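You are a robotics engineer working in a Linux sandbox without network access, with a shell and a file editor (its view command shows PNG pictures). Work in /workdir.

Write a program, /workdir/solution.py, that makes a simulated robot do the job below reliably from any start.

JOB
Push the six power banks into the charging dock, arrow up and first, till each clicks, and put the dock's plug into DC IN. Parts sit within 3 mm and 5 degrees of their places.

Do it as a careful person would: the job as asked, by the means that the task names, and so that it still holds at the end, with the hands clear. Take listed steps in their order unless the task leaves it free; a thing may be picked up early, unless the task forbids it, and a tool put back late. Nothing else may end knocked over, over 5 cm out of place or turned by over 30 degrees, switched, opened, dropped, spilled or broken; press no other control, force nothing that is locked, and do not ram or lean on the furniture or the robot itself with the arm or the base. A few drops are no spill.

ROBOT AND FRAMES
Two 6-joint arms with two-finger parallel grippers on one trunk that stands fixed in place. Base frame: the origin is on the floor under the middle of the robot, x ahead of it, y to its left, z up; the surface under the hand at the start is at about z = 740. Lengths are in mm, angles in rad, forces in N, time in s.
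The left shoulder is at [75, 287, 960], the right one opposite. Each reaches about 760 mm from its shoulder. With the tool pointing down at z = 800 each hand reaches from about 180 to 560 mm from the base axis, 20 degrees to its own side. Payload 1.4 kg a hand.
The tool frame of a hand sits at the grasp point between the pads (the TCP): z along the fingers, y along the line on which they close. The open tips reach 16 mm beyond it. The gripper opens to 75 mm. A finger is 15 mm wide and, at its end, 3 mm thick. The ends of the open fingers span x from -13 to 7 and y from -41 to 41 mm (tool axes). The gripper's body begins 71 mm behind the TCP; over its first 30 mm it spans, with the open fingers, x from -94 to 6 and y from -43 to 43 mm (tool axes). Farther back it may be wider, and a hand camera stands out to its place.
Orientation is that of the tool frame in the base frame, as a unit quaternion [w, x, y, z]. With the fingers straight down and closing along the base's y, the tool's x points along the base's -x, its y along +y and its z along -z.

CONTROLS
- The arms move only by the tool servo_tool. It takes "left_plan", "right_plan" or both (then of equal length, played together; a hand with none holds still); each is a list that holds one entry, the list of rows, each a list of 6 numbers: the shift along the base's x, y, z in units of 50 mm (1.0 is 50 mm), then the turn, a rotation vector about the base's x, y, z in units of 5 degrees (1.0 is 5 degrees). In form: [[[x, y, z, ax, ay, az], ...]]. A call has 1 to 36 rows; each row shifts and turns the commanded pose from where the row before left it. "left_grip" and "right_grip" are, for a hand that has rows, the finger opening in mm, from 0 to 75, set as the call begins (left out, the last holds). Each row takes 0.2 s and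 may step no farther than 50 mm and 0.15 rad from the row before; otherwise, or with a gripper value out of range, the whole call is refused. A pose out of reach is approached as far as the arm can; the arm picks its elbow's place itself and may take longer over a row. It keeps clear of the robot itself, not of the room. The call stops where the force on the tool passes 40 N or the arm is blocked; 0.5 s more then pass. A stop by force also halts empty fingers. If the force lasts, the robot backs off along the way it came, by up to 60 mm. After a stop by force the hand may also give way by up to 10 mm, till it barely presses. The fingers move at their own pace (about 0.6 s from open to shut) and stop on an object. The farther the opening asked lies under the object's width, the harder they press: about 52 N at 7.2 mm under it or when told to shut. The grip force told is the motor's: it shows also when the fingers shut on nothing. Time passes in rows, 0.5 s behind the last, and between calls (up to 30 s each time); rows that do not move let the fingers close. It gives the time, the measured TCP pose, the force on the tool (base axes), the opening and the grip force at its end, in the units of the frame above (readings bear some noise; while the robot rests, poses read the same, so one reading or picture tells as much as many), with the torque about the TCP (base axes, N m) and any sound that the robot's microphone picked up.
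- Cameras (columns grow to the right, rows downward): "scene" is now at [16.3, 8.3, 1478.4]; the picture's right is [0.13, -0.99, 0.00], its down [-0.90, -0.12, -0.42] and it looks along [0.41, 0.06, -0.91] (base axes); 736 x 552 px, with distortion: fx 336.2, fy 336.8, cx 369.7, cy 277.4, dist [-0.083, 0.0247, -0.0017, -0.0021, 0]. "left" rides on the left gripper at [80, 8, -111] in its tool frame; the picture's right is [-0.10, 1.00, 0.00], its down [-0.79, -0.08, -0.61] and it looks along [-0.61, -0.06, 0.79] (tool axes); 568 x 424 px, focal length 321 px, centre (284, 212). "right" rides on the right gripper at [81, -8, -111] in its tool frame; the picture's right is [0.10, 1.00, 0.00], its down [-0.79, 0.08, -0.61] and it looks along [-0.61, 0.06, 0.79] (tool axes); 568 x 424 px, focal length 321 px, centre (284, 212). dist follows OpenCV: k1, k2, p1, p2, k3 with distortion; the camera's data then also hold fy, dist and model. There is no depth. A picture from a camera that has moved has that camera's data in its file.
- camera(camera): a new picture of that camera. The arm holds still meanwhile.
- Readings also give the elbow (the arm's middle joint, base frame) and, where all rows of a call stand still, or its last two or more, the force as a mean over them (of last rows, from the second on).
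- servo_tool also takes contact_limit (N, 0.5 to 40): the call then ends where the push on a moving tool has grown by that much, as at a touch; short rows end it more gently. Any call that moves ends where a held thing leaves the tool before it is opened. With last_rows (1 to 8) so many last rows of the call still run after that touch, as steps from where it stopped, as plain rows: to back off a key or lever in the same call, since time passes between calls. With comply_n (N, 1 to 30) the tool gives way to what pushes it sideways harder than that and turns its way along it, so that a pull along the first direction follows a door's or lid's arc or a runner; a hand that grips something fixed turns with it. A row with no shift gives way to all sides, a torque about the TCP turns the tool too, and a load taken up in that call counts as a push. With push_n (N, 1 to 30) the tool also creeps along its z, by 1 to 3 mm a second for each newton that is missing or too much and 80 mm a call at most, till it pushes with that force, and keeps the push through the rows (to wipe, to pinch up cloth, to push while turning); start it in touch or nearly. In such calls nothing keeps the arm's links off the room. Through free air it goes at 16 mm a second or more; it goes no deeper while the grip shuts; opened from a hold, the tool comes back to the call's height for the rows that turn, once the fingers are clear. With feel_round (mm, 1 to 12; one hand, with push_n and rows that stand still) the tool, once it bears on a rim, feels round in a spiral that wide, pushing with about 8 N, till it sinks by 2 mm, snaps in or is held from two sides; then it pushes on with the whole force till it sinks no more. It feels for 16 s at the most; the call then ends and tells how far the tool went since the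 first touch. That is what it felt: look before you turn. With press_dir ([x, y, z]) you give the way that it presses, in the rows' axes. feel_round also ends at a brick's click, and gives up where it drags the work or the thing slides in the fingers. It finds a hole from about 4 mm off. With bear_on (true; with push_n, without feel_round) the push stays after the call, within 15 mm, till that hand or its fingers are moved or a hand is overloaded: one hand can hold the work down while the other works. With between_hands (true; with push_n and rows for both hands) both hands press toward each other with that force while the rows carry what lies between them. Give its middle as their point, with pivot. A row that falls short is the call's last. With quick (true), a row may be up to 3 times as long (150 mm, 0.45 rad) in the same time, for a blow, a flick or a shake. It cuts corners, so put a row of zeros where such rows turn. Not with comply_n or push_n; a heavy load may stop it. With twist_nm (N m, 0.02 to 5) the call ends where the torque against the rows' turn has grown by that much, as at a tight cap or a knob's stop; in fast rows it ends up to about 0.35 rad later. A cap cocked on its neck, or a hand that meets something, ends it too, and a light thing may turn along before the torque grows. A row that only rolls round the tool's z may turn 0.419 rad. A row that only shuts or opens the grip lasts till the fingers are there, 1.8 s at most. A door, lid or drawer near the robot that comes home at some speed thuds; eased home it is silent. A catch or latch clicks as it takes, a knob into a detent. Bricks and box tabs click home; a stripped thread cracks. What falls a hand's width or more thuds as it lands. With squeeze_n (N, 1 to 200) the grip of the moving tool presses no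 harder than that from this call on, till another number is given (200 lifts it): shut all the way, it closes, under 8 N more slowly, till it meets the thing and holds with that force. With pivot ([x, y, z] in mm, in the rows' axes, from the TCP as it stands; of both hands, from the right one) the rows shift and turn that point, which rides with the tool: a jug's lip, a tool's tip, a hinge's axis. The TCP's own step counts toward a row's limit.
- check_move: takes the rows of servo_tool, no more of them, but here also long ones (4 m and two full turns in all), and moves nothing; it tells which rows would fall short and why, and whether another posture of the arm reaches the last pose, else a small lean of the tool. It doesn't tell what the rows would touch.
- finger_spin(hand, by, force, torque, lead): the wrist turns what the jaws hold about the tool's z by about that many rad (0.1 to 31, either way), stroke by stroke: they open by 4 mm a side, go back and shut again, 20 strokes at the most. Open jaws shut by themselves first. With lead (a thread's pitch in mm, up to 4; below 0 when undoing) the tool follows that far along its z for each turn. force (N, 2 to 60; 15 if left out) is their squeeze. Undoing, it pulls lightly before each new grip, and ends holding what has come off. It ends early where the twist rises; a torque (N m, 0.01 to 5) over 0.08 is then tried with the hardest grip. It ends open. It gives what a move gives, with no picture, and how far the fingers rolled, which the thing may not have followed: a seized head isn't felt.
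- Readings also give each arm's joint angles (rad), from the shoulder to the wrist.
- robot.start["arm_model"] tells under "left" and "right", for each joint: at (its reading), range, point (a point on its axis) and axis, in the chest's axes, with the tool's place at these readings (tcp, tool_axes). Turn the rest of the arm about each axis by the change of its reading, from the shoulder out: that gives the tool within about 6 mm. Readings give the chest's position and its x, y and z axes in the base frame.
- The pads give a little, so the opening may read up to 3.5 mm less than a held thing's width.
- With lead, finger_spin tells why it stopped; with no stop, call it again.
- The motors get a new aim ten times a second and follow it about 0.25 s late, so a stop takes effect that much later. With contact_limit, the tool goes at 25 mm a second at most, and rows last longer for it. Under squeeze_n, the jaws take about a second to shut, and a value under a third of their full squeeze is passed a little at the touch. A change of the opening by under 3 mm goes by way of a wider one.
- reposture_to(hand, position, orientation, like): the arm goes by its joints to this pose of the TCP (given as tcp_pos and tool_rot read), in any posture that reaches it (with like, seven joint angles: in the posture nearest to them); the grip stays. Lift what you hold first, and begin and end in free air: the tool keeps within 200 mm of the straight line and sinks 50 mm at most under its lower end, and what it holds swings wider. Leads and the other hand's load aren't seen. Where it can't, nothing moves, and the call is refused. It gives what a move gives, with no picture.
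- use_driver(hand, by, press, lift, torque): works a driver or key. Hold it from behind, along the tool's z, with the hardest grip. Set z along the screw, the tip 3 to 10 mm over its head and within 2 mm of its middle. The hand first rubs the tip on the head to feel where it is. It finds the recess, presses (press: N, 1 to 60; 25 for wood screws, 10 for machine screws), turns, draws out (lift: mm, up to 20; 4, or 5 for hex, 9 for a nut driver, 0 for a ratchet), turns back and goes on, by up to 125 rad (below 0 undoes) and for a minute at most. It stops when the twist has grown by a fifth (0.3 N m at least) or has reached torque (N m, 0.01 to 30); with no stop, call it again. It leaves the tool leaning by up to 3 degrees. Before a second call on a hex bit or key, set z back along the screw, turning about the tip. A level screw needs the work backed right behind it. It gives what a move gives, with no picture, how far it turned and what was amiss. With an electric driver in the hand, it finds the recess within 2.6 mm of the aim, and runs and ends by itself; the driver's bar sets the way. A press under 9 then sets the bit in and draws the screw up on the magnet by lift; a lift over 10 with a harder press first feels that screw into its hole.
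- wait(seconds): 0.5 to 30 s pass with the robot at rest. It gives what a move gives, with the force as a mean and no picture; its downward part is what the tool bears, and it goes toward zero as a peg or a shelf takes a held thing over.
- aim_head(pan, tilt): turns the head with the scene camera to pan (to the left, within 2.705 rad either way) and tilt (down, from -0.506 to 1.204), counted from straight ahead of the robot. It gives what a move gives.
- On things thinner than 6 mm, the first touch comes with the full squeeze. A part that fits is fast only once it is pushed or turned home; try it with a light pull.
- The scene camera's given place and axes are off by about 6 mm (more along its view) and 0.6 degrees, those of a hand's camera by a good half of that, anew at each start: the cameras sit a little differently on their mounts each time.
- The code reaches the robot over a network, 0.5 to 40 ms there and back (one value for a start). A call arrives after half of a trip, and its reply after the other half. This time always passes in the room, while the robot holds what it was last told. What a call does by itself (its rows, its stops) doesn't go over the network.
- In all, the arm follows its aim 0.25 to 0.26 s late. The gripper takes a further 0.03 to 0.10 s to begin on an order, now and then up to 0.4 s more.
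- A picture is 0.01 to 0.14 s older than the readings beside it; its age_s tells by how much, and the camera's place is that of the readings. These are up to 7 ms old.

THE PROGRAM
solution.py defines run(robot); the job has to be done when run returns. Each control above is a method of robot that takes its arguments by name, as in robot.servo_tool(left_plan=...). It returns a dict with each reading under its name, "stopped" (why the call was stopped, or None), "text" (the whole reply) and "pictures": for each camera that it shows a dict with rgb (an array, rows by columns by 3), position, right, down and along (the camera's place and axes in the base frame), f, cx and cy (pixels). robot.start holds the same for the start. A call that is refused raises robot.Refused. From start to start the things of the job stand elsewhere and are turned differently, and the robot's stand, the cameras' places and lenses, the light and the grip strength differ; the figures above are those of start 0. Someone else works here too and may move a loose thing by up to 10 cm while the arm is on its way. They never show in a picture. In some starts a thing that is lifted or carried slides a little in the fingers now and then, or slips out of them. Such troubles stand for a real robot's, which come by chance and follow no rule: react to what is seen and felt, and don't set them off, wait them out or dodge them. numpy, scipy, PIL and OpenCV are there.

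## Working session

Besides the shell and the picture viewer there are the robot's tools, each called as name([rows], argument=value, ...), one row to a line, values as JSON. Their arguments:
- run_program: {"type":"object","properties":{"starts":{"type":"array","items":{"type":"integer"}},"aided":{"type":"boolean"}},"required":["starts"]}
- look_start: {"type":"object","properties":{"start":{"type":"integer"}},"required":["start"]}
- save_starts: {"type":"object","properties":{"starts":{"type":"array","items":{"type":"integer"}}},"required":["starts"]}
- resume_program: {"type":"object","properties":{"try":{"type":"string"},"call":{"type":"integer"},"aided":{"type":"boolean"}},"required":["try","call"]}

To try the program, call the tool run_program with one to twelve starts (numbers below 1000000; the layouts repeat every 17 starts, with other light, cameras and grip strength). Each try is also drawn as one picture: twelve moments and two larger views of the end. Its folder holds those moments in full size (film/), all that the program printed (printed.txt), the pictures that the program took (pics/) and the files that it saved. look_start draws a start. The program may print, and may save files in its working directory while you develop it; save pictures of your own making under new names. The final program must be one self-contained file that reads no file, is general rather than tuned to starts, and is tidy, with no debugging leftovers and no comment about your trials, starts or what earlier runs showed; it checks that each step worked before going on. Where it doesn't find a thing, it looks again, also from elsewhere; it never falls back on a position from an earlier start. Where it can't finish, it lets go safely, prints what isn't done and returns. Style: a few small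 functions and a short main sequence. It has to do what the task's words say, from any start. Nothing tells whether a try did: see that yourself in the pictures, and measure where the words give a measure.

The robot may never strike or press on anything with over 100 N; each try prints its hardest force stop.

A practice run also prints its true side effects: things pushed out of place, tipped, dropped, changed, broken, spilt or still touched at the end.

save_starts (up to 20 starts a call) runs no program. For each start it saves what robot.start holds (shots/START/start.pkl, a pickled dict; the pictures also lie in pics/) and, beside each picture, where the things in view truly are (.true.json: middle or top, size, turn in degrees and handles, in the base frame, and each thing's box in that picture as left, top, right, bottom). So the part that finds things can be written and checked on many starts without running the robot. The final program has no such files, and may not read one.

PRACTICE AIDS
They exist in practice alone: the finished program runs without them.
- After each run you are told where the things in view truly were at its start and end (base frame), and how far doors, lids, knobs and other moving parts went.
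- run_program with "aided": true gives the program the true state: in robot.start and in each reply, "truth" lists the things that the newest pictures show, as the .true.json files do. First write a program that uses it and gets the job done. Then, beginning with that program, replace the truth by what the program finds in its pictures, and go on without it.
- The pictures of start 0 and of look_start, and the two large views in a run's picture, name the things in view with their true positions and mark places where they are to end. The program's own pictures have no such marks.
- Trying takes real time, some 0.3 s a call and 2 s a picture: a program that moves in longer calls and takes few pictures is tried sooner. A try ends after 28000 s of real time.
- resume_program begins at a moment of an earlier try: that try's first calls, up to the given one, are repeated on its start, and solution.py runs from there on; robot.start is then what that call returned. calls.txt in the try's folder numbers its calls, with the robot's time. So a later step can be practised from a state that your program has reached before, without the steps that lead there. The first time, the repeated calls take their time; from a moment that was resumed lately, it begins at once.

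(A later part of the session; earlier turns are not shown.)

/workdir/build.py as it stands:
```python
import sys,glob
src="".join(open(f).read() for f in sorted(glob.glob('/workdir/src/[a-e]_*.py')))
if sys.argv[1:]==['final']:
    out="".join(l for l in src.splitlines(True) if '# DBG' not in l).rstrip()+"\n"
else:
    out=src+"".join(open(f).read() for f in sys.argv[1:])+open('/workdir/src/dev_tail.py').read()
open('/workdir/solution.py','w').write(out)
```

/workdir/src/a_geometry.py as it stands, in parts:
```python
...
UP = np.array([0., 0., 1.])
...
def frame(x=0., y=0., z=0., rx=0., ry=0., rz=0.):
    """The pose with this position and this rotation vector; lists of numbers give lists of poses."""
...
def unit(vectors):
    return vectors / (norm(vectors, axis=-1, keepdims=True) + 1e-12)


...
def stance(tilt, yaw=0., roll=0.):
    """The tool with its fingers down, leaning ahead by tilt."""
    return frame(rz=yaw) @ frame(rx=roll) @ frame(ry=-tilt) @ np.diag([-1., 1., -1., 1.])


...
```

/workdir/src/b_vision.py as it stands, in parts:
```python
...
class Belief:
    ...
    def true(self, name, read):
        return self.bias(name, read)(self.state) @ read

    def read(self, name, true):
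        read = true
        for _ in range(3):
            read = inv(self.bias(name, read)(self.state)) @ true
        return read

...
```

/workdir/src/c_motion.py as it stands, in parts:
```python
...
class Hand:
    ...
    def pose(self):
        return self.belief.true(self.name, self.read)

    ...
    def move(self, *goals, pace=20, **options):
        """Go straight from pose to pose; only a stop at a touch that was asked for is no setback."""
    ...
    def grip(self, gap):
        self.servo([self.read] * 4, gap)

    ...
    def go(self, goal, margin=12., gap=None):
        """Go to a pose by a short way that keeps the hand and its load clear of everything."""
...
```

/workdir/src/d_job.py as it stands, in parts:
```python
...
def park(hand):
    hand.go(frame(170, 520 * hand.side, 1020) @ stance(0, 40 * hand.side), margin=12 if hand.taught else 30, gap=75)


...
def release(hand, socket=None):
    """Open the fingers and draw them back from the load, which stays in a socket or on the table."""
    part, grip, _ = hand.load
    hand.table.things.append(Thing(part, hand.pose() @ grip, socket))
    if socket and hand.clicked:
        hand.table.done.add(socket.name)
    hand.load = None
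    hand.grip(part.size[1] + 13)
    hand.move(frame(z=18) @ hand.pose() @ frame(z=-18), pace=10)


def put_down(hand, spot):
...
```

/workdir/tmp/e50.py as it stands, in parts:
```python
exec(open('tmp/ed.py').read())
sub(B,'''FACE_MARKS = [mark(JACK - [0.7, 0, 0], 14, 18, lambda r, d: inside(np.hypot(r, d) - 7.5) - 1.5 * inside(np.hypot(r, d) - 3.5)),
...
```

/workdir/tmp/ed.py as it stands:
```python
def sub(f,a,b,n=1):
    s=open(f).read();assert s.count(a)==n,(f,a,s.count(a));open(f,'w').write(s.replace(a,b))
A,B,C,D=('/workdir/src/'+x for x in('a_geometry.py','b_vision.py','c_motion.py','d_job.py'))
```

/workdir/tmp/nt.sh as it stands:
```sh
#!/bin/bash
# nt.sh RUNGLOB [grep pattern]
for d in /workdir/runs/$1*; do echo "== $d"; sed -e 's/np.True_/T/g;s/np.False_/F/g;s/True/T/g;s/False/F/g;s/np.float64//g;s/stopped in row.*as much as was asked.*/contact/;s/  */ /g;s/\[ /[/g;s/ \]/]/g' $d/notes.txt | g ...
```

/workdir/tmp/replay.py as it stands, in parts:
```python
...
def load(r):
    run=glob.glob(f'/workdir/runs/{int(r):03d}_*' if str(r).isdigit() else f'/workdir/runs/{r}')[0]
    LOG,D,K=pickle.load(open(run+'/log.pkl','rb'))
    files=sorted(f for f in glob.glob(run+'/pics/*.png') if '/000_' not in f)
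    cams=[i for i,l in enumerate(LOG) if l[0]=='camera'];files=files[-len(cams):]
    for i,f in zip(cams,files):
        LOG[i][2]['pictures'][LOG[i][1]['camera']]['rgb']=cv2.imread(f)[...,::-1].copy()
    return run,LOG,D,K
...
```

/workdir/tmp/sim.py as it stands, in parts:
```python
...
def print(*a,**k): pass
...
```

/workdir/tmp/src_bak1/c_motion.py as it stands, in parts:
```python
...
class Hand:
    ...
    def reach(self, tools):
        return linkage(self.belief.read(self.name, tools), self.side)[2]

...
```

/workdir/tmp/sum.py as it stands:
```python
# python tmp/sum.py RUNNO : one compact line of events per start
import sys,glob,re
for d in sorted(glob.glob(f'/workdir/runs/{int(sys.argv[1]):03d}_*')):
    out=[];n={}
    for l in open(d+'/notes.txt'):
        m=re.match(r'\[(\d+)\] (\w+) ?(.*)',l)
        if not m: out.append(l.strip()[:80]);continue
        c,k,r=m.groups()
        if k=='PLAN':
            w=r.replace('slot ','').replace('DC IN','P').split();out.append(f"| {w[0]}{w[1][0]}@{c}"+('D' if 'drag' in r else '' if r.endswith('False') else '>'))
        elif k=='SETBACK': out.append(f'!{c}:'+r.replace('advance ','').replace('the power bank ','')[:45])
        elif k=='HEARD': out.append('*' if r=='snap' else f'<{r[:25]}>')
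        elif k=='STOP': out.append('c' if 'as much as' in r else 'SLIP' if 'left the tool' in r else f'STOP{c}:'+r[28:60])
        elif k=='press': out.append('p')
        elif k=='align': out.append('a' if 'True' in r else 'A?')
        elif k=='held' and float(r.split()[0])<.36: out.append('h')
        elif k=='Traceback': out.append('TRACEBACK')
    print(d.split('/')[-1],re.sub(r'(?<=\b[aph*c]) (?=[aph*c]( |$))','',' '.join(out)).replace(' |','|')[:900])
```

```bash
cd /workdir && cat > tmp/e51.py <<'EOF'
exec(open('tmp/ed.py').read())
sub(D,'''    hand.go(frame(170, 520 * hand.side, 1020) @ stance(0, 40 * hand.side), margin=12 if hand.taught else 30, gap=75)
''','''    read = frame(180, 545 * hand.side, 1020) @ stance(12, 50 * hand.side)
    hand.go(hand.belief.true(hand.name, read), margin=12 if hand.taught else 30, gap=75)
''')
sub(D,'''    hand.move(frame(z=18) @ hand.pose() @ frame(z=-18), pace=10)
''','''    back = unit(hand.pose()[:3, 0] * (1, 1, 0))
    hand.move(frame(*12 * back + 32 * UP) @ hand.pose(), pace=10)
''')
EOF
python tmp/e51.py; python - <<'EOF'
import pickle,glob,re
LOG,D,K=pickle.load(open('/workdir/runs/020_start39/log.pkl','rb'))
for c in (68,69,87,91):
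    print(c,re.search(r'(left|right) hand out of reach.*',LOG[c][2]['text']).group(0)[:260])
EOF
tmp/nt.sh 024_start73 "PLAN slot (3|6)|press|slide|fitted|HEARD" 130 | sed -n '1,200p' | awk '/PLAN slot 3/{p=1} /PLAN slot 4/{p=0} p' | head -48; grep -n "survey" tmp/sim.py
```

```text
68 left hand out of reach, approached as far as the arm can: row 7 (row 7: the arm can't take that pose from this posture; short by 5.0 mm and 0.017 rad)
69 left hand out of reach, approached as far as the arm can: row 1 (row 1: the arm can't take that pose from this posture; short by 6.0 mm and 0.087 rad)
87 right hand out of reach, approached as far as the arm can: row 3 (row 3: the arm would meet the robot's body; short by 5.0 mm and 0.017 rad)
91 right hand out of reach, approached as far as the arm can: row 1 (row 1: the arm would meet the robot's body; short by 3.0 mm and 0.017 rad)
[87] PLAN slot 3 left 3.41 [270. -7. 7.] grasp [-10. 0. 1. 16. -0. 179.] [310. -11. 49.]
[105] PLAN slot 3 right 6.55 [312. -9. 49.] grasp [0. 0. 3. 0. -42. 0.] F
[117] slide (-14, -4) [-4.66 -1.21 0.54 -0.23 -0.16 -0.25] [-1.4, -1.1, -0.7]
[118] slide (-14, -4) [-4.02 -0.04 0.85 0.09 -0.13 -0.22] [-1.3, -0.4, -0.5]
[120] slide (-14, -4) [-5.31 -1.63 -0.35 0.03 0.4 0.22] [-1.1, -0.1, 0.8]
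[121] slide (-14, -4) [-3.24 0.44 2.09 -0.42 -0.15 -0.16] [-1.1, 0.2, 3.1]
[123] slide (-14, -4) [-4.66 -1.15 0.52 -0.04 -0.04 -0.29] [-2.9, -0.5, 0.8]
[125] slide (16,) [15.13 -0.72 0.47 -0. 0.48 0.05] [-2.5, -0.2, -0.3]
[126] slide ((40.0),) [39.07 -0.93 0. 0.09 0.49 0.01] [-1.6, -0.3, -0.8]
[129] PLAN slot 3 right 7.95 [381. -210. -1.] grasp [-35. 0. 3. 0. -42. 0.] F
[131] fitted 0.63 38.45 [-6.55 -0.09 -1.44 0.04 -1.45 -0.08]
[135] slide (62.0,) [43.87 -0.03 1. 0.15 -1.44 -0.11] [2.5, 1.6, 0.1]
[136] press 9 [54.4 0.45 3.71 -0.13 -1.44 -0.2] [0.2, 1.2, 0.4] 
[137] slide (62.0,) [60.74 -1.23 1.96 0.1 -0.15 -0.44] [-4.4, -1.0, 2.9]
[138] press 12 [60.43 -1.95 0.24 -0.18 1.69 -0.49] [2.3, 3.2, -4.9] stopped in row 13 
[139] slide (62.0,) [61.47 -1.07 1.22 -0.24 0.21 -0.19] [-0.9, -0.6, 0.6]
[140] press 14 [65.26 -2.68 -0.11 -0.3 1.53 -0.76] [0.4, 1.7, -1.7] stopped in row 14 
[143] PLAN slot 3 right 7.95 [407. -212. -2.] grasp [-35. 0. 3. 0. -42. 0.] F
[145] fitted 0.59 64.78 [-0.22 0.36 -0.25 -0.02 0.03 -0.35]
[149] slide (62.0,) [59.78 -0.33 -1.19 -0.01 0.35 0.03] [1.8, 1.1, -2.5]
[150] HEARD snap
[150] press 9 [66.82 -0.57 -1.11 0.18 0.36 -0.05] [2.0, 0.5, -1.3] 
[167] slide (-14, -4) [-4.79 -0.24 1. 0.05 0.18 -0.42] [-1.6, -1.4, -1.4]
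[169] slide (16,) [15.59 -0.82 0.28 0.03 0.25 -0.09] [-1.8, -1.4, -1.0]
[170] slide (62.0,) [61.82 -0.61 0.45 0.35 -0.06 -0.05] [-2.1, -1.5, -1.7]
[171] HEARD snap
[171] press 9 [69.17 -0.8 1.85 0.62 -0.64 -0.39] [-1.5, 0.6, -2.1] 
[186] slide (-14, -4) [-3.88 -0.09 1.07 0.12 -0.09 0.19] [-0.1, -1.9, -1.1]
[188] slide (16,) [14.81 0.58 0. 0.09 0.7 0.11] [2.6, -7.1, -0.7]
[189] slide (62.0,) [40.27 1.25 -2.81 -0.08 1.92 0.55] [0.5, -4.4, 1.2]
[190] press 9 [57.56 -0.71 -1.05 -0.66 0.77 0.56] [-2.1, 11.9, -6.3] 
[191] slide (62.0,) [60.91 0.43 -0.58 -0.59 0.32 0.32] [2.8, -6.5, 1.0]
[192] HEARD snap
[192] press 12 [66.92 -0.91 -2.49 -1.63 1.16 0.32] [2.8, 5.1, 0.7] 
[197] PLAN slot 6 left 5.90 [234. 172. -27.] grasp [30. 0. -0. 0. 0. 0.] [310. 58. 49.]
[214] PLAN slot 6 right 11.75 [311. 60. 49.] grasp [-40. 0. 3. 0. -32. 0.] F
[226] slide (-14, -4) [-5.66 -1.08 -0.39 -0.07 0.38 -0.32] [-1.1, -0.7, -0.5]
[227] slide (-14, -4) [-4.35 -0.42 0.2 -0.08 0.19 0.13] [-1.7, -2.0, -1.0]
[229] slide (16,) [14.41 -0.15 -0.04 -0.28 0.54 0.25] [-3.1, -0.6, -1.5]
[230] slide (62.0,) [60.22 0.3 -0.01 -0.23 0.54 0.29] [-3.4, 0.1, -1.4]
[231] press 9 [66.43 0.43 -0.33 -0.39 0.68 0.46] [-1.2, 0.0, 1.8] 
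[232] slide (62.0,) [62.28 1.52 0.51 -0.02 0.09 0.33] [3.3, 1.5, -2.5]
[233] press 12 [66.51 -1.07 1.44 -1.14 0.66 0.49] [3.7, 2.5, -8.4] stopped in row 20 
[234] slide (62.0,) [62.62 -1.01 1.48 -0.21 -0.27 0.16] [-1.7, -0.4, -3.2]
[235] press 14 [66.21 -1.37 2.51 -0.79 -0.04 0.58] [3.4, 5.3, -10.9] stopped in row 13 
[238] PLAN slot 6 right 8.75 [408. -212. -1.] grasp [-40. 0. 3. 0. -32. 0.] F
[240] fitted 0.39 65.86 [10.86 -0.51 0.01 -0. -0.02 0.37]
[244] slide (62.0,) [62.64 0.32 0.22 0.08 0.05 0.22] [1.6, 0.9, 0.0]
23:def survey(robot,table,hands,part):
```

```bash
cd /workdir && cat > tmp/e52.py <<'EOF'
exec(open('tmp/ed.py').read())
sub(D,'''    if socket and hand.clicked:
        hand.table.done.add(socket.name)
    hand.load = None
    hand.grip(part.size[1] + 13)
''','''    hand.load = None
    hand.grip(part.size[1] + 13)
    if socket and hand.clicked:
        hand.table.done.add(socket.name)
''')
EOF
python tmp/e52.py; sed -n 20,32p tmp/sim.py
```

```text
    if gap is not None: self.gap=gap if gap else ST['part'].size[1]
    return dict(stopped=None,left_ft_force=0,right_ft_force=0)
Hand.servo=servo;Hand.look=lambda s:None
def survey(robot,table,hands,part):
    for h in hands: park(h)
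    if table.belief.first_dock is None:
        ST['tab']=table;table.belief.first_dock=ST['D'];table.things=ST['things']
        for n in SIDES: table.belief.state[Belief.OFFSET[n]]=rng.normal(size=6)*[.8,.8,.8,2.5,1.5,2.5]
def teach(h): h.taught=True
inspect=lambda *a:None
see_arrow=see_dock=lambda *a:True;see_held=lambda *a:True;see_lying=see_fitted=lambda h,v,t:t
Belief.sight=lambda *a,**k:Sight(np.eye(4),0,None,None)
_take=take
```

```bash
cd /workdir && sed -i 's/^def teach(h): h.taught=True/    return []\ndef teach(h): h.taught=True/' tmp/sim.py && timeout 500 python tmp/sim.py 1 1 2 2>&1 | tail -5 | cut -c1-300; python build.py
```

```text
  File "<string>", line 1324, in carry_out
  File "<string>", line 1258, in enter
  File "<string>", line 1248, in align
  File "<string>", line 1218, in slide
AttributeError: 'Hand' object has no attribute 'reply'
```

```bash
cd /workdir && sed -i 's/^Hand.servo=servo;/Hand.reply=dict(stopped=None,left_ft_force=0,right_ft_force=0);Hand.servo=servo;/' tmp/sim.py && timeout 500 python tmp/sim.py 1 1 2 2>&1 | tail -5 | cut -c1-300; python build.py
```

```text
1 52s rt32 rows979 hi126 det561 l4/a-35t21rB> l11/a-35t42 l9/a-10t38 l8/a-35t42+ l11/a-35t42 l12/a-40t32 l8/a-10t21 l9/a-40t32+ l6/a-35t4 l9/a-40t32+ l2/a-6t42r
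2 32s rt18 rows921 hi100 det197 l8/a-35t42r r11/a-35t42 r9/a-28t32 r8/a-35t42+ l12/a-40t32 r10/a-10t32 r9/a-40t32+ r6/a-10t35r r9/a-40t32+ r12/a-6t38
```

run_program(starts=[80,81,82,83,84,85,86,87,88,89,90,91])

```text
start 80: the program ran to its end; ended at 776 s after 314 calls; force stops 0; side effects: none; picture: runs/025_start80/film.png
truly, at the start (base frame, mm): rental power bank middle [470.0, 187.0, 749.0], turned -102.0 degrees; rental power bank middle [474.0, 344.0, 749.0], turned -86.0 degrees; rental power bank middle [297.0, 105.0, 749.0], turned -72.0 degrees; rental power bank middle [300.0, 249.0, 749.0], turned -90.0 degrees; rental power bank middle [352.0, -31.0, 749.0], turned -30.0 degrees; rental power bank middle [345.0, -236.0, 749.0], turned -153.0 degrees; dock plug middle [428.0, -329.0, 747.0], turned -84.0 degrees; dock cord middle [467.0, -417.0, 743.0]
truly, at the end (base frame, mm): rental power bank middle [471.0, 50.0, 774.0], turned -90.0 degrees; rental power bank middle [471.0, 50.0, 822.0], turned -90.0 degrees; rental power bank middle [471.0, -28.0, 822.0], turned -90.0 degrees; rental power bank middle [471.0, -106.0, 822.0], turned -90.0 degrees; rental power bank middle [471.0, -28.0, 774.0], turned -90.0 degrees; rental power bank middle [471.0, -106.0, 774.0], turned -90.0 degrees; dock plug middle [445.0, -172.0, 799.0], turned -90.0 degrees
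advance: the power bank has left the fingers
advance: the power bank does not lie as it seemed to
advance: the power bank has left the fingers
All six power banks and the plug have clicked home.

start 81: the program ran to its end; ended at 510 s after 191 calls; force stops 0; side effects: none; picture: runs/025_start81/film.png
truly, at the start (base frame, mm): rental power bank middle [575.0, 204.0, 749.0], turned -107.0 degrees; rental power bank middle [550.0, 305.0, 749.0], turned -96.0 degrees; rental power bank middle [382.0, 141.0, 749.0], turned -40.0 degrees; rental power bank middle [377.0, 293.0, 749.0], turned -122.0 degrees; rental power bank middle [355.0, -8.0, 749.0], turned -10.0 degrees; rental power bank middle [460.0, -140.0, 749.0], turned -148.0 degrees
truly, at the end (base frame, mm): rental power bank middle [571.0, -28.0, 774.0], turned -90.0 degrees; rental power bank middle [571.0, -28.0, 822.0], turned -90.0 degrees; rental power bank middle [571.0, -106.0, 774.0], turned -90.0 degrees; rental power bank middle [571.0, -106.0, 822.0], turned -90.0 degrees; rental power bank middle [571.0, 50.0, 822.0], turned -90.0 degrees; rental power bank middle [571.0, 50.0, 774.0], turned -90.0 degrees; dock plug middle [545.0, -172.0, 799.0], turned -90.0 degrees
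advance: the power bank has left the fingers
All six power banks and the plug have clicked home.

start 82: the program ran to its end; ended at 556 s after 214 calls; force stops 0; side effects: none; picture: runs/025_start82/film.png
truly, at the start (base frame, mm): rental power bank middle [550.0, 187.0, 749.0], turned -98.0 degrees; rental power bank middle [643.0, 306.0, 749.0], turned -95.0 degrees; rental power bank middle [339.0, 102.0, 749.0], turned -104.0 degrees; rental power bank middle [353.0, 321.0, 749.0], turned -72.0 degrees; rental power bank middle [402.0, -37.0, 749.0], turned -11.0 degrees; rental power bank middle [404.0, -199.0, 749.0], turned 170.0 degrees; dock plug middle [479.0, -332.0, 747.0], turned -91.0 degrees; dock cord middle [517.0, -413.0, 743.0]
truly, at the end (base frame, mm): rental power bank middle [519.0, -106.0, 773.0], turned -90.0 degrees; rental power bank middle [521.0, 50.0, 822.0], turned -90.0 degrees; rental power bank middle [521.0, -106.0, 822.0], turned -90.0 degrees; rental power bank middle [521.0, -28.0, 822.0], turned -90.0 degrees; rental power bank middle [521.0, 50.0, 774.0], turned -90.0 degrees; rental power bank middle [521.0, -28.0, 774.0], turned -90.0 degrees; dock plug middle [495.0, -172.0, 799.0], turned -90.0 degrees
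advance: the power bank does not lie as it seemed to
All six power banks and the plug have clicked home.

start 83: the program ran to its end; ended at 536 s after 203 calls; force stops 0; side effects: none; picture: runs/025_start83/film.png
truly, at the start (base frame, mm): rental power bank middle [511.0, 183.0, 749.0], turned -68.0 degrees; rental power bank middle [567.0, 300.0, 749.0], turned -135.0 degrees; rental power bank middle [345.0, 96.0, 749.0], turned -42.0 degrees; rental power bank middle [372.0, 243.0, 749.0], turned -127.0 degrees; rental power bank middle [378.0, -37.0, 749.0], turned -25.0 degrees; rental power bank middle [366.0, -170.0, 749.0], turned 166.0 degrees; dock plug middle [461.0, -280.0, 747.0], turned -93.0 degrees
truly, at the end (base frame, mm): rental power bank middle [471.0, -28.0, 774.0], turned -90.0 degrees; rental power bank middle [471.0, -106.0, 822.0], turned -90.0 degrees; rental power bank middle [471.0, 50.0, 822.0], turned -90.0 degrees; rental power bank middle [471.0, -28.0, 822.0], turned -90.0 degrees; rental power bank middle [471.0, 50.0, 774.0], turned -90.0 degrees; rental power bank middle [471.0, -106.0, 774.0], turned -90.0 degrees; dock plug middle [446.0, -172.0, 798.0], turned -90.0 degrees
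All six power banks and the plug have clicked home.

start 84: the program ran to its end; ended at 542 s after 196 calls; force stops 0; side effects: none; picture: runs/025_start84/film.png
truly, at the start (base frame, mm): rental power bank middle [593.0, 217.0, 749.0], turned -101.0 degrees; rental power bank middle [538.0, 326.0, 749.0], turned -96.0 degrees; rental power bank middle [366.0, 146.0, 749.0], turned -43.0 degrees; rental power bank middle [319.0, 347.0, 749.0], turned -83.0 degrees; rental power bank middle [440.0, -97.0, 749.0], turned -19.0 degrees; rental power bank middle [341.0, -191.0, 749.0], turned 170.0 degrees; dock plug middle [460.0, -276.0, 747.0], turned -87.0 degrees; dock cord middle [513.0, -365.0, 743.0]
truly, at the end (base frame, mm): rental power bank middle [521.0, 22.0, 774.0], turned -90.0 degrees; rental power bank middle [521.0, 22.0, 822.0], turned -90.0 degrees; rental power bank middle [521.0, -56.0, 774.0], turned -90.0 degrees; rental power bank middle [521.0, -56.0, 822.0], turned -90.0 degrees; rental power bank middle [521.0, 100.0, 774.0], turned -90.0 degrees; rental power bank middle [521.0, 100.0, 822.0], turned -90.0 degrees; dock plug middle [495.0, -122.0, 799.0], turned -90.0 degrees
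All six power banks and the plug have clicked home.

start 85: the program ran to its end; ended at 864 s after 309 calls; force stops 0; side effects: none; picture: runs/025_start85/film.png
truly, at the start (base frame, mm): rental power bank middle [438.0, 203.0, 749.0], turned -77.0 degrees; rental power bank middle [498.0, 333.0, 749.0], turned -100.0 degrees; rental power bank middle [277.0, 131.0, 749.0], turned -50.0 degrees; rental power bank middle [327.0, 329.0, 749.0], turned -119.0 degrees; rental power bank middle [212.0, -15.0, 749.0], turned -13.0 degrees; rental power bank middle [344.0, -48.0, 749.0], turned -169.0 degrees; dock plug middle [365.0, -269.0, 747.0], turned -89.0 degrees; dock cord middle [415.0, -390.0, 743.0]; dock leaflet middle [654.0, -20.0, 873.0], turned -81.0 degrees
truly, at the end (base frame, mm): rental power bank middle [421.0, -106.0, 774.0], turned -90.0 degrees; rental power bank middle [421.0, 50.0, 822.0], turned -90.0 degrees; rental power bank middle [421.0, -28.0, 822.0], turned -90.0 degrees; rental power bank middle [421.0, 50.0, 774.0], turned -90.0 degrees; rental power bank middle [421.0, -106.0, 822.0], turned -90.0 degrees; rental power bank middle [421.0, -28.0, 774.0], turned -90.0 degrees; dock plug middle [395.0, -172.0, 799.0], turned -90.0 degrees; dock cord middle [434.0, -332.0, 753.0]
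advance: the power bank has left the fingers
advance: the power bank does not lie as it seemed to
All six power banks and the plug have clicked home.

start 86: the program ran to its end; ended at 535 s after 226 calls; force stops 0; side effects: none; picture: runs/025_start86/film.png
truly, at the start (base frame, mm): rental power bank middle [393.0, 520.0, 749.0], turned -19.0 degrees; rental power bank middle [291.0, 556.0, 749.0], turned -41.0 degrees; rental power bank middle [348.0, 308.0, 749.0], turned -35.0 degrees; rental power bank middle [292.0, 435.0, 749.0], turned -47.0 degrees; rental power bank middle [541.0, 160.0, 749.0], turned 35.0 degrees; rental power bank middle [502.0, 61.0, 749.0], turned -109.0 degrees; dock plug middle [657.0, 108.0, 747.0], turned -49.0 degrees
truly, at the end (base frame, mm): rental power bank middle [494.0, 313.0, 774.0], turned -45.0 degrees; rental power bank middle [494.0, 313.0, 822.0], turned -45.0 degrees; rental power bank middle [439.0, 368.0, 774.0], turned -45.0 degrees; rental power bank middle [549.0, 258.0, 822.0], turned -45.0 degrees; rental power bank middle [549.0, 258.0, 774.0], turned -45.0 degrees; rental power bank middle [439.0, 368.0, 822.0], turned -45.0 degrees; dock plug middle [578.0, 194.0, 798.0], turned -46.0 degrees
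All six power banks and the plug have clicked home.

start 87: the program ran to its end; ended at 569 s after 206 calls; force stops 0; side effects: none; picture: runs/025_start87/film.png
truly, at the start (base frame, mm): rental power bank middle [516.0, 50.0, 749.0], turned -83.0 degrees; rental power bank middle [515.0, 234.0, 749.0], turned -134.0 degrees; rental power bank middle [336.0, 47.0, 749.0], turned -59.0 degrees; rental power bank middle [359.0, 215.0, 749.0], turned -85.0 degrees; rental power bank middle [366.0, -108.0, 749.0], turned 14.0 degrees; rental power bank middle [377.0, -302.0, 749.0], turned -179.0 degrees; dock plug middle [457.0, -386.0, 747.0], turned -87.0 degrees; dock cord middle [513.0, -501.0, 743.0]
truly, at the end (base frame, mm): rental power bank middle [521.0, -50.0, 774.0], turned -90.0 degrees; rental power bank middle [521.0, -50.0, 822.0], turned -90.0 degrees; rental power bank middle [521.0, -128.0, 822.0], turned -90.0 degrees; rental power bank middle [521.0, -206.0, 822.0], turned -90.0 degrees; rental power bank middle [521.0, -128.0, 774.0], turned -90.0 degrees; rental power bank middle [521.0, -206.0, 774.0], turned -90.0 degrees; dock plug middle [495.0, -272.0, 799.0], turned -90.0 degrees
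advance: the power bank does not lie as it seemed to
All six power banks and the plug have clicked home.

start 88: the program ran to its end; ended at 855 s after 304 calls; force stops 0; side effects: none; picture: runs/025_start88/film.png
truly, at the start (base frame, mm): rental power bank middle [421.0, 156.0, 749.0], turned -96.0 degrees; rental power bank middle [451.0, 267.0, 749.0], turned -101.0 degrees; rental power bank middle [317.0, 73.0, 749.0], turned -85.0 degrees; rental power bank middle [231.0, 210.0, 749.0], turned -75.0 degrees; rental power bank middle [311.0, -90.0, 749.0], turned -33.0 degrees; rental power bank middle [316.0, -239.0, 749.0], turned -174.0 degrees; dock plug middle [412.0, -346.0, 747.0], turned -95.0 degrees; dock leaflet middle [623.0, -14.0, 873.0], turned -91.0 degrees; dock cord middle [426.0, -447.0, 743.0]
truly, at the end (base frame, mm): rental power bank middle [421.0, 0.0, 822.0], turned -90.0 degrees; rental power bank middle [421.0, -78.0, 822.0], turned -90.0 degrees; rental power bank middle [421.0, -156.0, 774.0], turned -90.0 degrees; rental power bank middle [421.0, -156.0, 822.0], turned -90.0 degrees; rental power bank middle [421.0, 0.0, 774.0], turned -90.0 degrees; rental power bank middle [421.0, -78.0, 774.0], turned -90.0 degrees; dock plug middle [395.0, -222.0, 799.0], turned -90.0 degrees; dock cord middle [435.0, -380.0, 753.0]
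advance: the power bank has left the fingers
advance: the power bank has left the fingers
All six power banks and the plug have clicked home.

start 89: the program ran to its end; ended at 731 s after 257 calls; force stops 0; side effects: none; picture: runs/025_start89/film.png
truly, at the start (base frame, mm): rental power bank middle [524.0, 91.0, 749.0], turned -100.0 degrees; rental power bank middle [519.0, 241.0, 749.0], turned -107.0 degrees; rental power bank middle [361.0, -25.0, 749.0], turned -83.0 degrees; rental power bank middle [296.0, 176.0, 749.0], turned -95.0 degrees; rental power bank middle [272.0, -136.0, 749.0], turned -6.0 degrees; rental power bank middle [396.0, -145.0, 749.0], turned -175.0 degrees; dock plug middle [472.0, -395.0, 747.0], turned -94.0 degrees; dock cord middle [478.0, -496.0, 743.0]
truly, at the end (base frame, mm): rental power bank middle [471.0, -128.0, 774.0], turned -90.0 degrees; rental power bank middle [471.0, -50.0, 822.0], turned -90.0 degrees; rental power bank middle [471.0, -128.0, 822.0], turned -90.0 degrees; rental power bank middle [471.0, -206.0, 822.0], turned -90.0 degrees; rental power bank middle [471.0, -206.0, 774.0], turned -90.0 degrees; rental power bank middle [471.0, -50.0, 774.0], turned -90.0 degrees; dock plug middle [444.0, -272.0, 799.0], turned -90.0 degrees; dock cord middle [485.0, -431.0, 752.0]
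advance: the power bank does not lie as it seemed to
All six power banks and the plug have clicked home.

start 90: the program ran to its end; ended at 1124 s after 360 calls; force stops 0; side effects: none; picture: runs/025_start90/film.png
truly, at the start (base frame, mm): rental power bank middle [424.0, 58.0, 749.0], turned -71.0 degrees; rental power bank middle [406.0, 190.0, 749.0], turned -91.0 degrees; rental power bank middle [275.0, -7.0, 749.0], turned -82.0 degrees; rental power bank middle [240.0, 170.0, 749.0], turned -115.0 degrees; rental power bank middle [223.0, -129.0, 749.0], turned 11.0 degrees; rental power bank middle [244.0, -322.0, 749.0], turned 154.0 degrees; dock plug middle [422.0, -384.0, 747.0], turned -92.0 degrees; dock cord middle [428.0, -493.0, 743.0]
truly, at the end (base frame, mm): rental power bank middle [421.0, -50.0, 774.0], turned -90.0 degrees; rental power bank middle [421.0, -128.0, 774.0], turned -90.0 degrees; rental power bank middle [421.0, -206.0, 774.0], turned -90.0 degrees; rental power bank middle [421.0, -128.0, 822.0], turned -90.0 degrees; rental power bank middle [184.0, -164.0, 749.0], turned 9.0 degrees; rental power bank middle [421.0, -50.0, 822.0], turned -90.0 degrees; dock plug middle [395.0, -272.0, 798.0], turned -90.0 degrees; dock cord middle [434.0, -432.0, 752.0]
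advance: the power bank does not lie as it seemed to
advance: the right arm falls short of its way
advance: the right arm falls short of its way
advance: the right arm falls short of its way
advance: the right arm falls short of its way
advance: the right arm falls short of its way
advance: the right arm falls short of its way
advance: the right arm falls short of its way
advance: the right arm falls short of its way
advance: the right arm falls short of its way
advance: the right arm falls short of its way
Not done: slot 6

start 91: the program ran to its end; ended at 471 s after 175 calls; force stops 0; side effects: none; picture: runs/025_start91/film.png
truly, at the start (base frame, mm): rental power bank middle [569.0, 288.0, 749.0], turned -101.0 degrees; rental power bank middle [534.0, 412.0, 749.0], turned -107.0 degrees; rental power bank middle [330.0, 241.0, 749.0], turned -55.0 degrees; rental power bank middle [382.0, 375.0, 749.0], turned -90.0 degrees; rental power bank middle [375.0, 95.0, 749.0], turned -24.0 degrees; rental power bank middle [392.0, -78.0, 749.0], turned -157.0 degrees; dock plug middle [466.0, -215.0, 747.0], turned -92.0 degrees; dock cord middle [514.0, -309.0, 743.0]
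truly, at the end (base frame, mm): rental power bank middle [521.0, 150.0, 774.0], turned -90.0 degrees; rental power bank middle [521.0, 72.0, 822.0], turned -90.0 degrees; rental power bank middle [521.0, -6.0, 822.0], turned -90.0 degrees; rental power bank middle [521.0, 150.0, 822.0], turned -90.0 degrees; rental power bank middle [521.0, -6.0, 774.0], turned -90.0 degrees; rental power bank middle [521.0, 72.0, 774.0], turned -90.0 degrees; dock plug middle [495.0, -72.0, 799.0], turned -89.0 degrees
All six power banks and the plug have clicked home.
```

```bash
cd /workdir; python tmp/sum.py 25 | cut -c1-480; tmp/nt.sh 025_start82 "PLAN|press|slide|fitted|HEARD|STOP|SETBACK" 130 | awk '/PLAN slot 3/{p=1} /PLAN slot 4/{p=0} p'
```

```text
025_start80 | 1r@16 SLIP !24:has left the fingers | 1l@33 !37:does not lie as it seemed to | 1l@42 aa* p| 2r@63 aa* p| 3l@85 SLIP !95:has left the fingers | 3r@104 aaa* p| 4l@128 aa* p| 5l@149>| 5l@166 aaa* p| 6l@191>| 6l@208 aacaa* p| Pr@240 aaaapaaapaaaaaaapaaap* p
025_start81 | 1l@16 aa* p| 2l@39 aa* p| 3l@61 aaa* p| 4r@84 aaa* p| 5l@107 SLIP !117:has left the fingers | 5l@122 aaa* p| 6l@145 aaa* p| Pr@168 aaap* p
025_start82 | 1l@16 !20:does not lie as it seemed to | 1r@25 aaa* p| 2l@49 aaaaa* p| 3l@78 aacpcp* c <pop> p| 4l@103 aa* p| 5l@125 aa| 5l@147 * p| 6r@159 aa| 6l@178 * p| Pr@190 aa* pp
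025_start83 | 1r@16 aa* p| 2l@41 aa| 2l@60 * p| 3l@72 aa| 3l@91 * p| 4l@103 aa* p| 5l@124 aa* p| 6l@145 aaaa* p| Pr@174 aaaa* pp
025_start84 | 1r@16 aa* p| 2l@38 aaa* p| 3l@64 aa* p| 4l@88 aa* p| 5l@111 aap* p| 6l@134> c| 6l@151 aaa* p| Pr@175 aa* pp
025_start85 | 1l@16 SLIP !24:has left the fingers | 1r@33 !35:does not lie as it seemed to | 1l@44 aa| 1l@64 pcpcp| 1l@78 * p| 2l@90 aa| 2l@108 * p| 3l@120 aaa| 3l@143 * p| 4l@155 aa* p| 5l@176>| 5r@193 aacaaaa* p| 6l@230D c| 6r@237>| 6l@254 aaa* p| Pr@278 aaaaap* p
025_start86 | 1l@16>| 1l@33 aaa* p| 2l@61 aa| 2l@79 * p| 3l@91 aa* p| 4l@113 aa* p| 5l@136 aa| 5l@154 * p| 6l@166 aa| 6l@186 * p| Pl@198 aaa* pp
025_start87 | 1l@16 aa* p| 2r@38 aaa* p| 3r@61 aaaapcpcp| 3r@89 * p| 4l@101 aaaa* p| 5r@128 aaa* p| 6r@151 !155:does not lie as it seemed to | 6r@164 aaa* p| Pr@185 aa* pp
025_start88 | 1l@16> SLIP !24:has left the fingers | 1r@33>| 1r@54 aa| 1r@73 * p| 2l@85 aa| 2l@104 * p| 3r@116 SLIP !126:has left the fingers | 3r@135 aa| 3l@153 * p| 4l@165 aaap* p| 5l@191 aaap* p| 6l@219>| 6r@236 aa| 6l@254 * p| Pr@266 aaaappaaap* p
025_start89 | 1l@16 aaaa* p| 2l@42 !46:does not lie as it seemed to | 2r@51 aapcpcp| 2r@74 ppcp| 2r@88 pcpcp| 2r@102 * p| 3r@114 aa* p| 4l@135 aaa* p| 5r@158 aaaa| 5l@184 * p| 6r@196>| 6r@213 aa* p| Pr@236 aap* p
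025_start90 | 1l@16 aa| 1l@35 ppcp| 1l@49 * p| 2l@61 aa| 2l@79 * p| 3l@91>| 3r@109 aaaaaa| 3r@139 * p| 4r@151 !155:does not lie as it seemed to | 4l@164 aa* p| 5l@189>| 5r@211 aaa* p| 6r@238D !239:the right arm falls short of its way | 6r@248D !249:the right arm falls short of its way | 6r@258D !259:the right arm falls short of its way | 6r@268D !269:the right arm falls short of its way | 6r@278D !279:the right arm falls short of its way | 6r@288D !289:the right arm falls sho
025_start91 | 1l@16 aa* p| 2l@39 aa* p| 3r@60 aaa* p| 4l@83 aa* p| 5l@105 aa* p| 6r@126 aaa* p| Pr@150 aaap* p
[78] PLAN slot 3 left 10.95 [608. 198. -5.] grasp [-35. 0. 3. 0. -42. 0.] F
[90] slide (-14, -4) [-5.73 -0.34 0.23 0.07 0.07 -0.19] [-2.1, 3.3, -1.2]
[92] slide (16,) [15.74 -0.62 0.68 0.17 0.17 -0.09] [-2.6, 2.7, -0.5]
[93] slide (62.0,) [61.35 -0.28 -0.11 -0.31 0.22 0.18] [-3.7, 3.4, -0.2]
[94] STOP contact
[94] press 9 [68.18 1.39 -2.23 -0.3 1.34 0.11] [-3.8, 1.4, -0.1] stopped in row 30 
[95] slide (62.0,) [64.84 -2.04 0.79 -0.99 -0.03 -0.05] [-1.1, 3.8, -3.5]
[96] STOP contact
[96] press 12 [69.75 1.63 -0.67 -1.09 0.87 0.19] [-1.2, -4.8, 0.3] stopped in row 11 
[97] HEARD snap
[97] slide (62.0,) [66.92 -1.46 1.03 -1.16 -0.29 0.01] [-3.3, 3.9, -3.7]
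[98] STOP contact
[98] HEARD pop
[98] press 14 [68.68 1.3 -0.73 -1.02 1.22 -0.01] [-4.4, 1.4, -0.5] stopped in row 8 (
```

```bash
cd /workdir && tmp/nt.sh 025_start90 "PLAN|SETBACK|touch|dragged|survey|inspect" 150 | awk '/PLAN slot 6/{p=1} p' | head -30; python - <<'EOF'
import pickle,glob,re
LOG,D,K=pickle.load(open('/workdir/runs/025_start90/log.pkl','rb'))
n=0
for c,(nm,k,r) in enumerate(LOG):
    m=re.search(r'(left|right) hand out of reach.*',r.get('text',''))
    if m and n<8: n+=1;print(c,m.group(0)[50:260])
EOF
```

```text
[238] PLAN slot 6 right 43.73 [184. -174. 90.] drag [-1. -3. 15. -5. 28. -158.] [230. -155. 90.]
[239] SETBACK advance the right arm falls short of its way 
[244] survey {'power bank': 1, 'plug': 1} [[402, -387, -5], [184, -174, 90]]
[247] inspect 0.00 [181. -177. 780. -2. 62. -2.] [181. -177. 780. -2. 62. -2.]
[248] PLAN slot 6 right 43.74 [184. -174. 90.] drag [-1. -3. 15. -5. 28. -158.] [230. -155. 90.]
[249] SETBACK advance the right arm falls short of its way 
[254] survey {'power bank': 1, 'plug': 1} [[402, -387, -5], [184, -174, 90]]
[257] inspect 0.00 [182. -177. 778. -2. 62. -3.] [182. -177. 778. -2. 62. -3.]
[258] PLAN slot 6 right 43.74 [184. -174. 90.] drag [-1. -3. 15. -5. 28. -158.] [230. -155. 90.]
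[259] SETBACK advance the right arm falls short of its way 
[264] survey {'power bank': 1, 'plug': 1} [[402, -388, -5], [184, -174, 90]]
[267] inspect 0.13 [185. -180. 772. 0. 62. 0.] [185. -183. 772. -4. 64. 1.]
[268] PLAN slot 6 right 43.74 [184. -174. 90.] drag [-1. -3. 15. -5. 28. -158.] [230. -155. 90.]
[269] SETBACK advance the right arm falls short of its way 
[274] survey {'power bank': 1, 'plug': 1} [[402, -387, -5], [184, -174, 90]]
[277] inspect 0.16 [185. -180. 772. -5. 62. -5.] [185. -181. 772. -9. 63. -3.]
[278] PLAN slot 6 right 43.74 [184. -174. 90.] drag [-1. -3. 15. -5. 28. -158.] [230. -155. 90.]
[279] SETBACK advance the right arm falls short of its way 
[284] survey {'power bank': 1, 'plug': 1} [[402, -388, -5], [184, -174, 90]]
[287] inspect 0.20 [183. -179. 776. -1. 62. -1.] [183. -179. 776. -6. 65. 3.]
[288] PLAN slot 6 right 43.73 [184. -174. 90.] drag [-1. -3. 15. -5. 28. -158.] [230. -155. 90.]
[289] SETBACK advance the right arm falls short of its way 
[294] survey {'power bank': 1, 'plug': 1} [[402, -387, -5], [184, -174, 90]]
[297] inspect 0.00 [181. -176. 781. -2. 62. -3.] [181. -176. 781. -2. 62. -3.]
[298] PLAN slot 6 right 43.74 [184. -174. 90.] drag [-1. -3. 15. -5. 28. -158.] [230. -155. 90.]
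[299] SETBACK advance the right arm falls short of its way 
[304] survey {'power bank': 1, 'plug': 1} [[402, -388, -5], [184, -174, 90]]
[307] inspect 0.15 [182. -178. 778. -1. 63. -2.] [183. -179. 779. -6. 65. 0.]
[308] PLAN slot 6 right 43.75 [184. -174. 90.] drag [-1. -3. 15. -5. 28. -158.] [230. -155. 90.]
[309] SETBACK advance the right arm falls short of its way 
239 arm can: row 13 (row 13: the arm would meet the robot's body; short by 4.0 mm and 0.017 rad)
249 arm can: row 16 (row 16: the arm would meet the robot's body; short by 22.0 mm and 0.035 rad)
259 arm can: row 15 (row 15: the arm would meet the robot's body; short by 13.0 mm and 0.017 rad)
269 arm can: row 14 (row 14: the arm would meet the robot's body; short by 9.0 mm and 0.017 rad)
279 arm can: row 15 (row 15: the arm would meet the robot's body; short by 18.0 mm and 0.052 rad)
289 arm can: row 18 (row 18: the arm would meet the robot's body; short by 8.0 mm and 0.07 rad)
299 arm can: row 15 (row 15: the arm would meet the robot's body; short by 5.0 mm and 0.0 rad)
309 arm can: row 13 (row 13: the arm would meet the robot's body; short by 11.0 mm and 0.017 rad)
```

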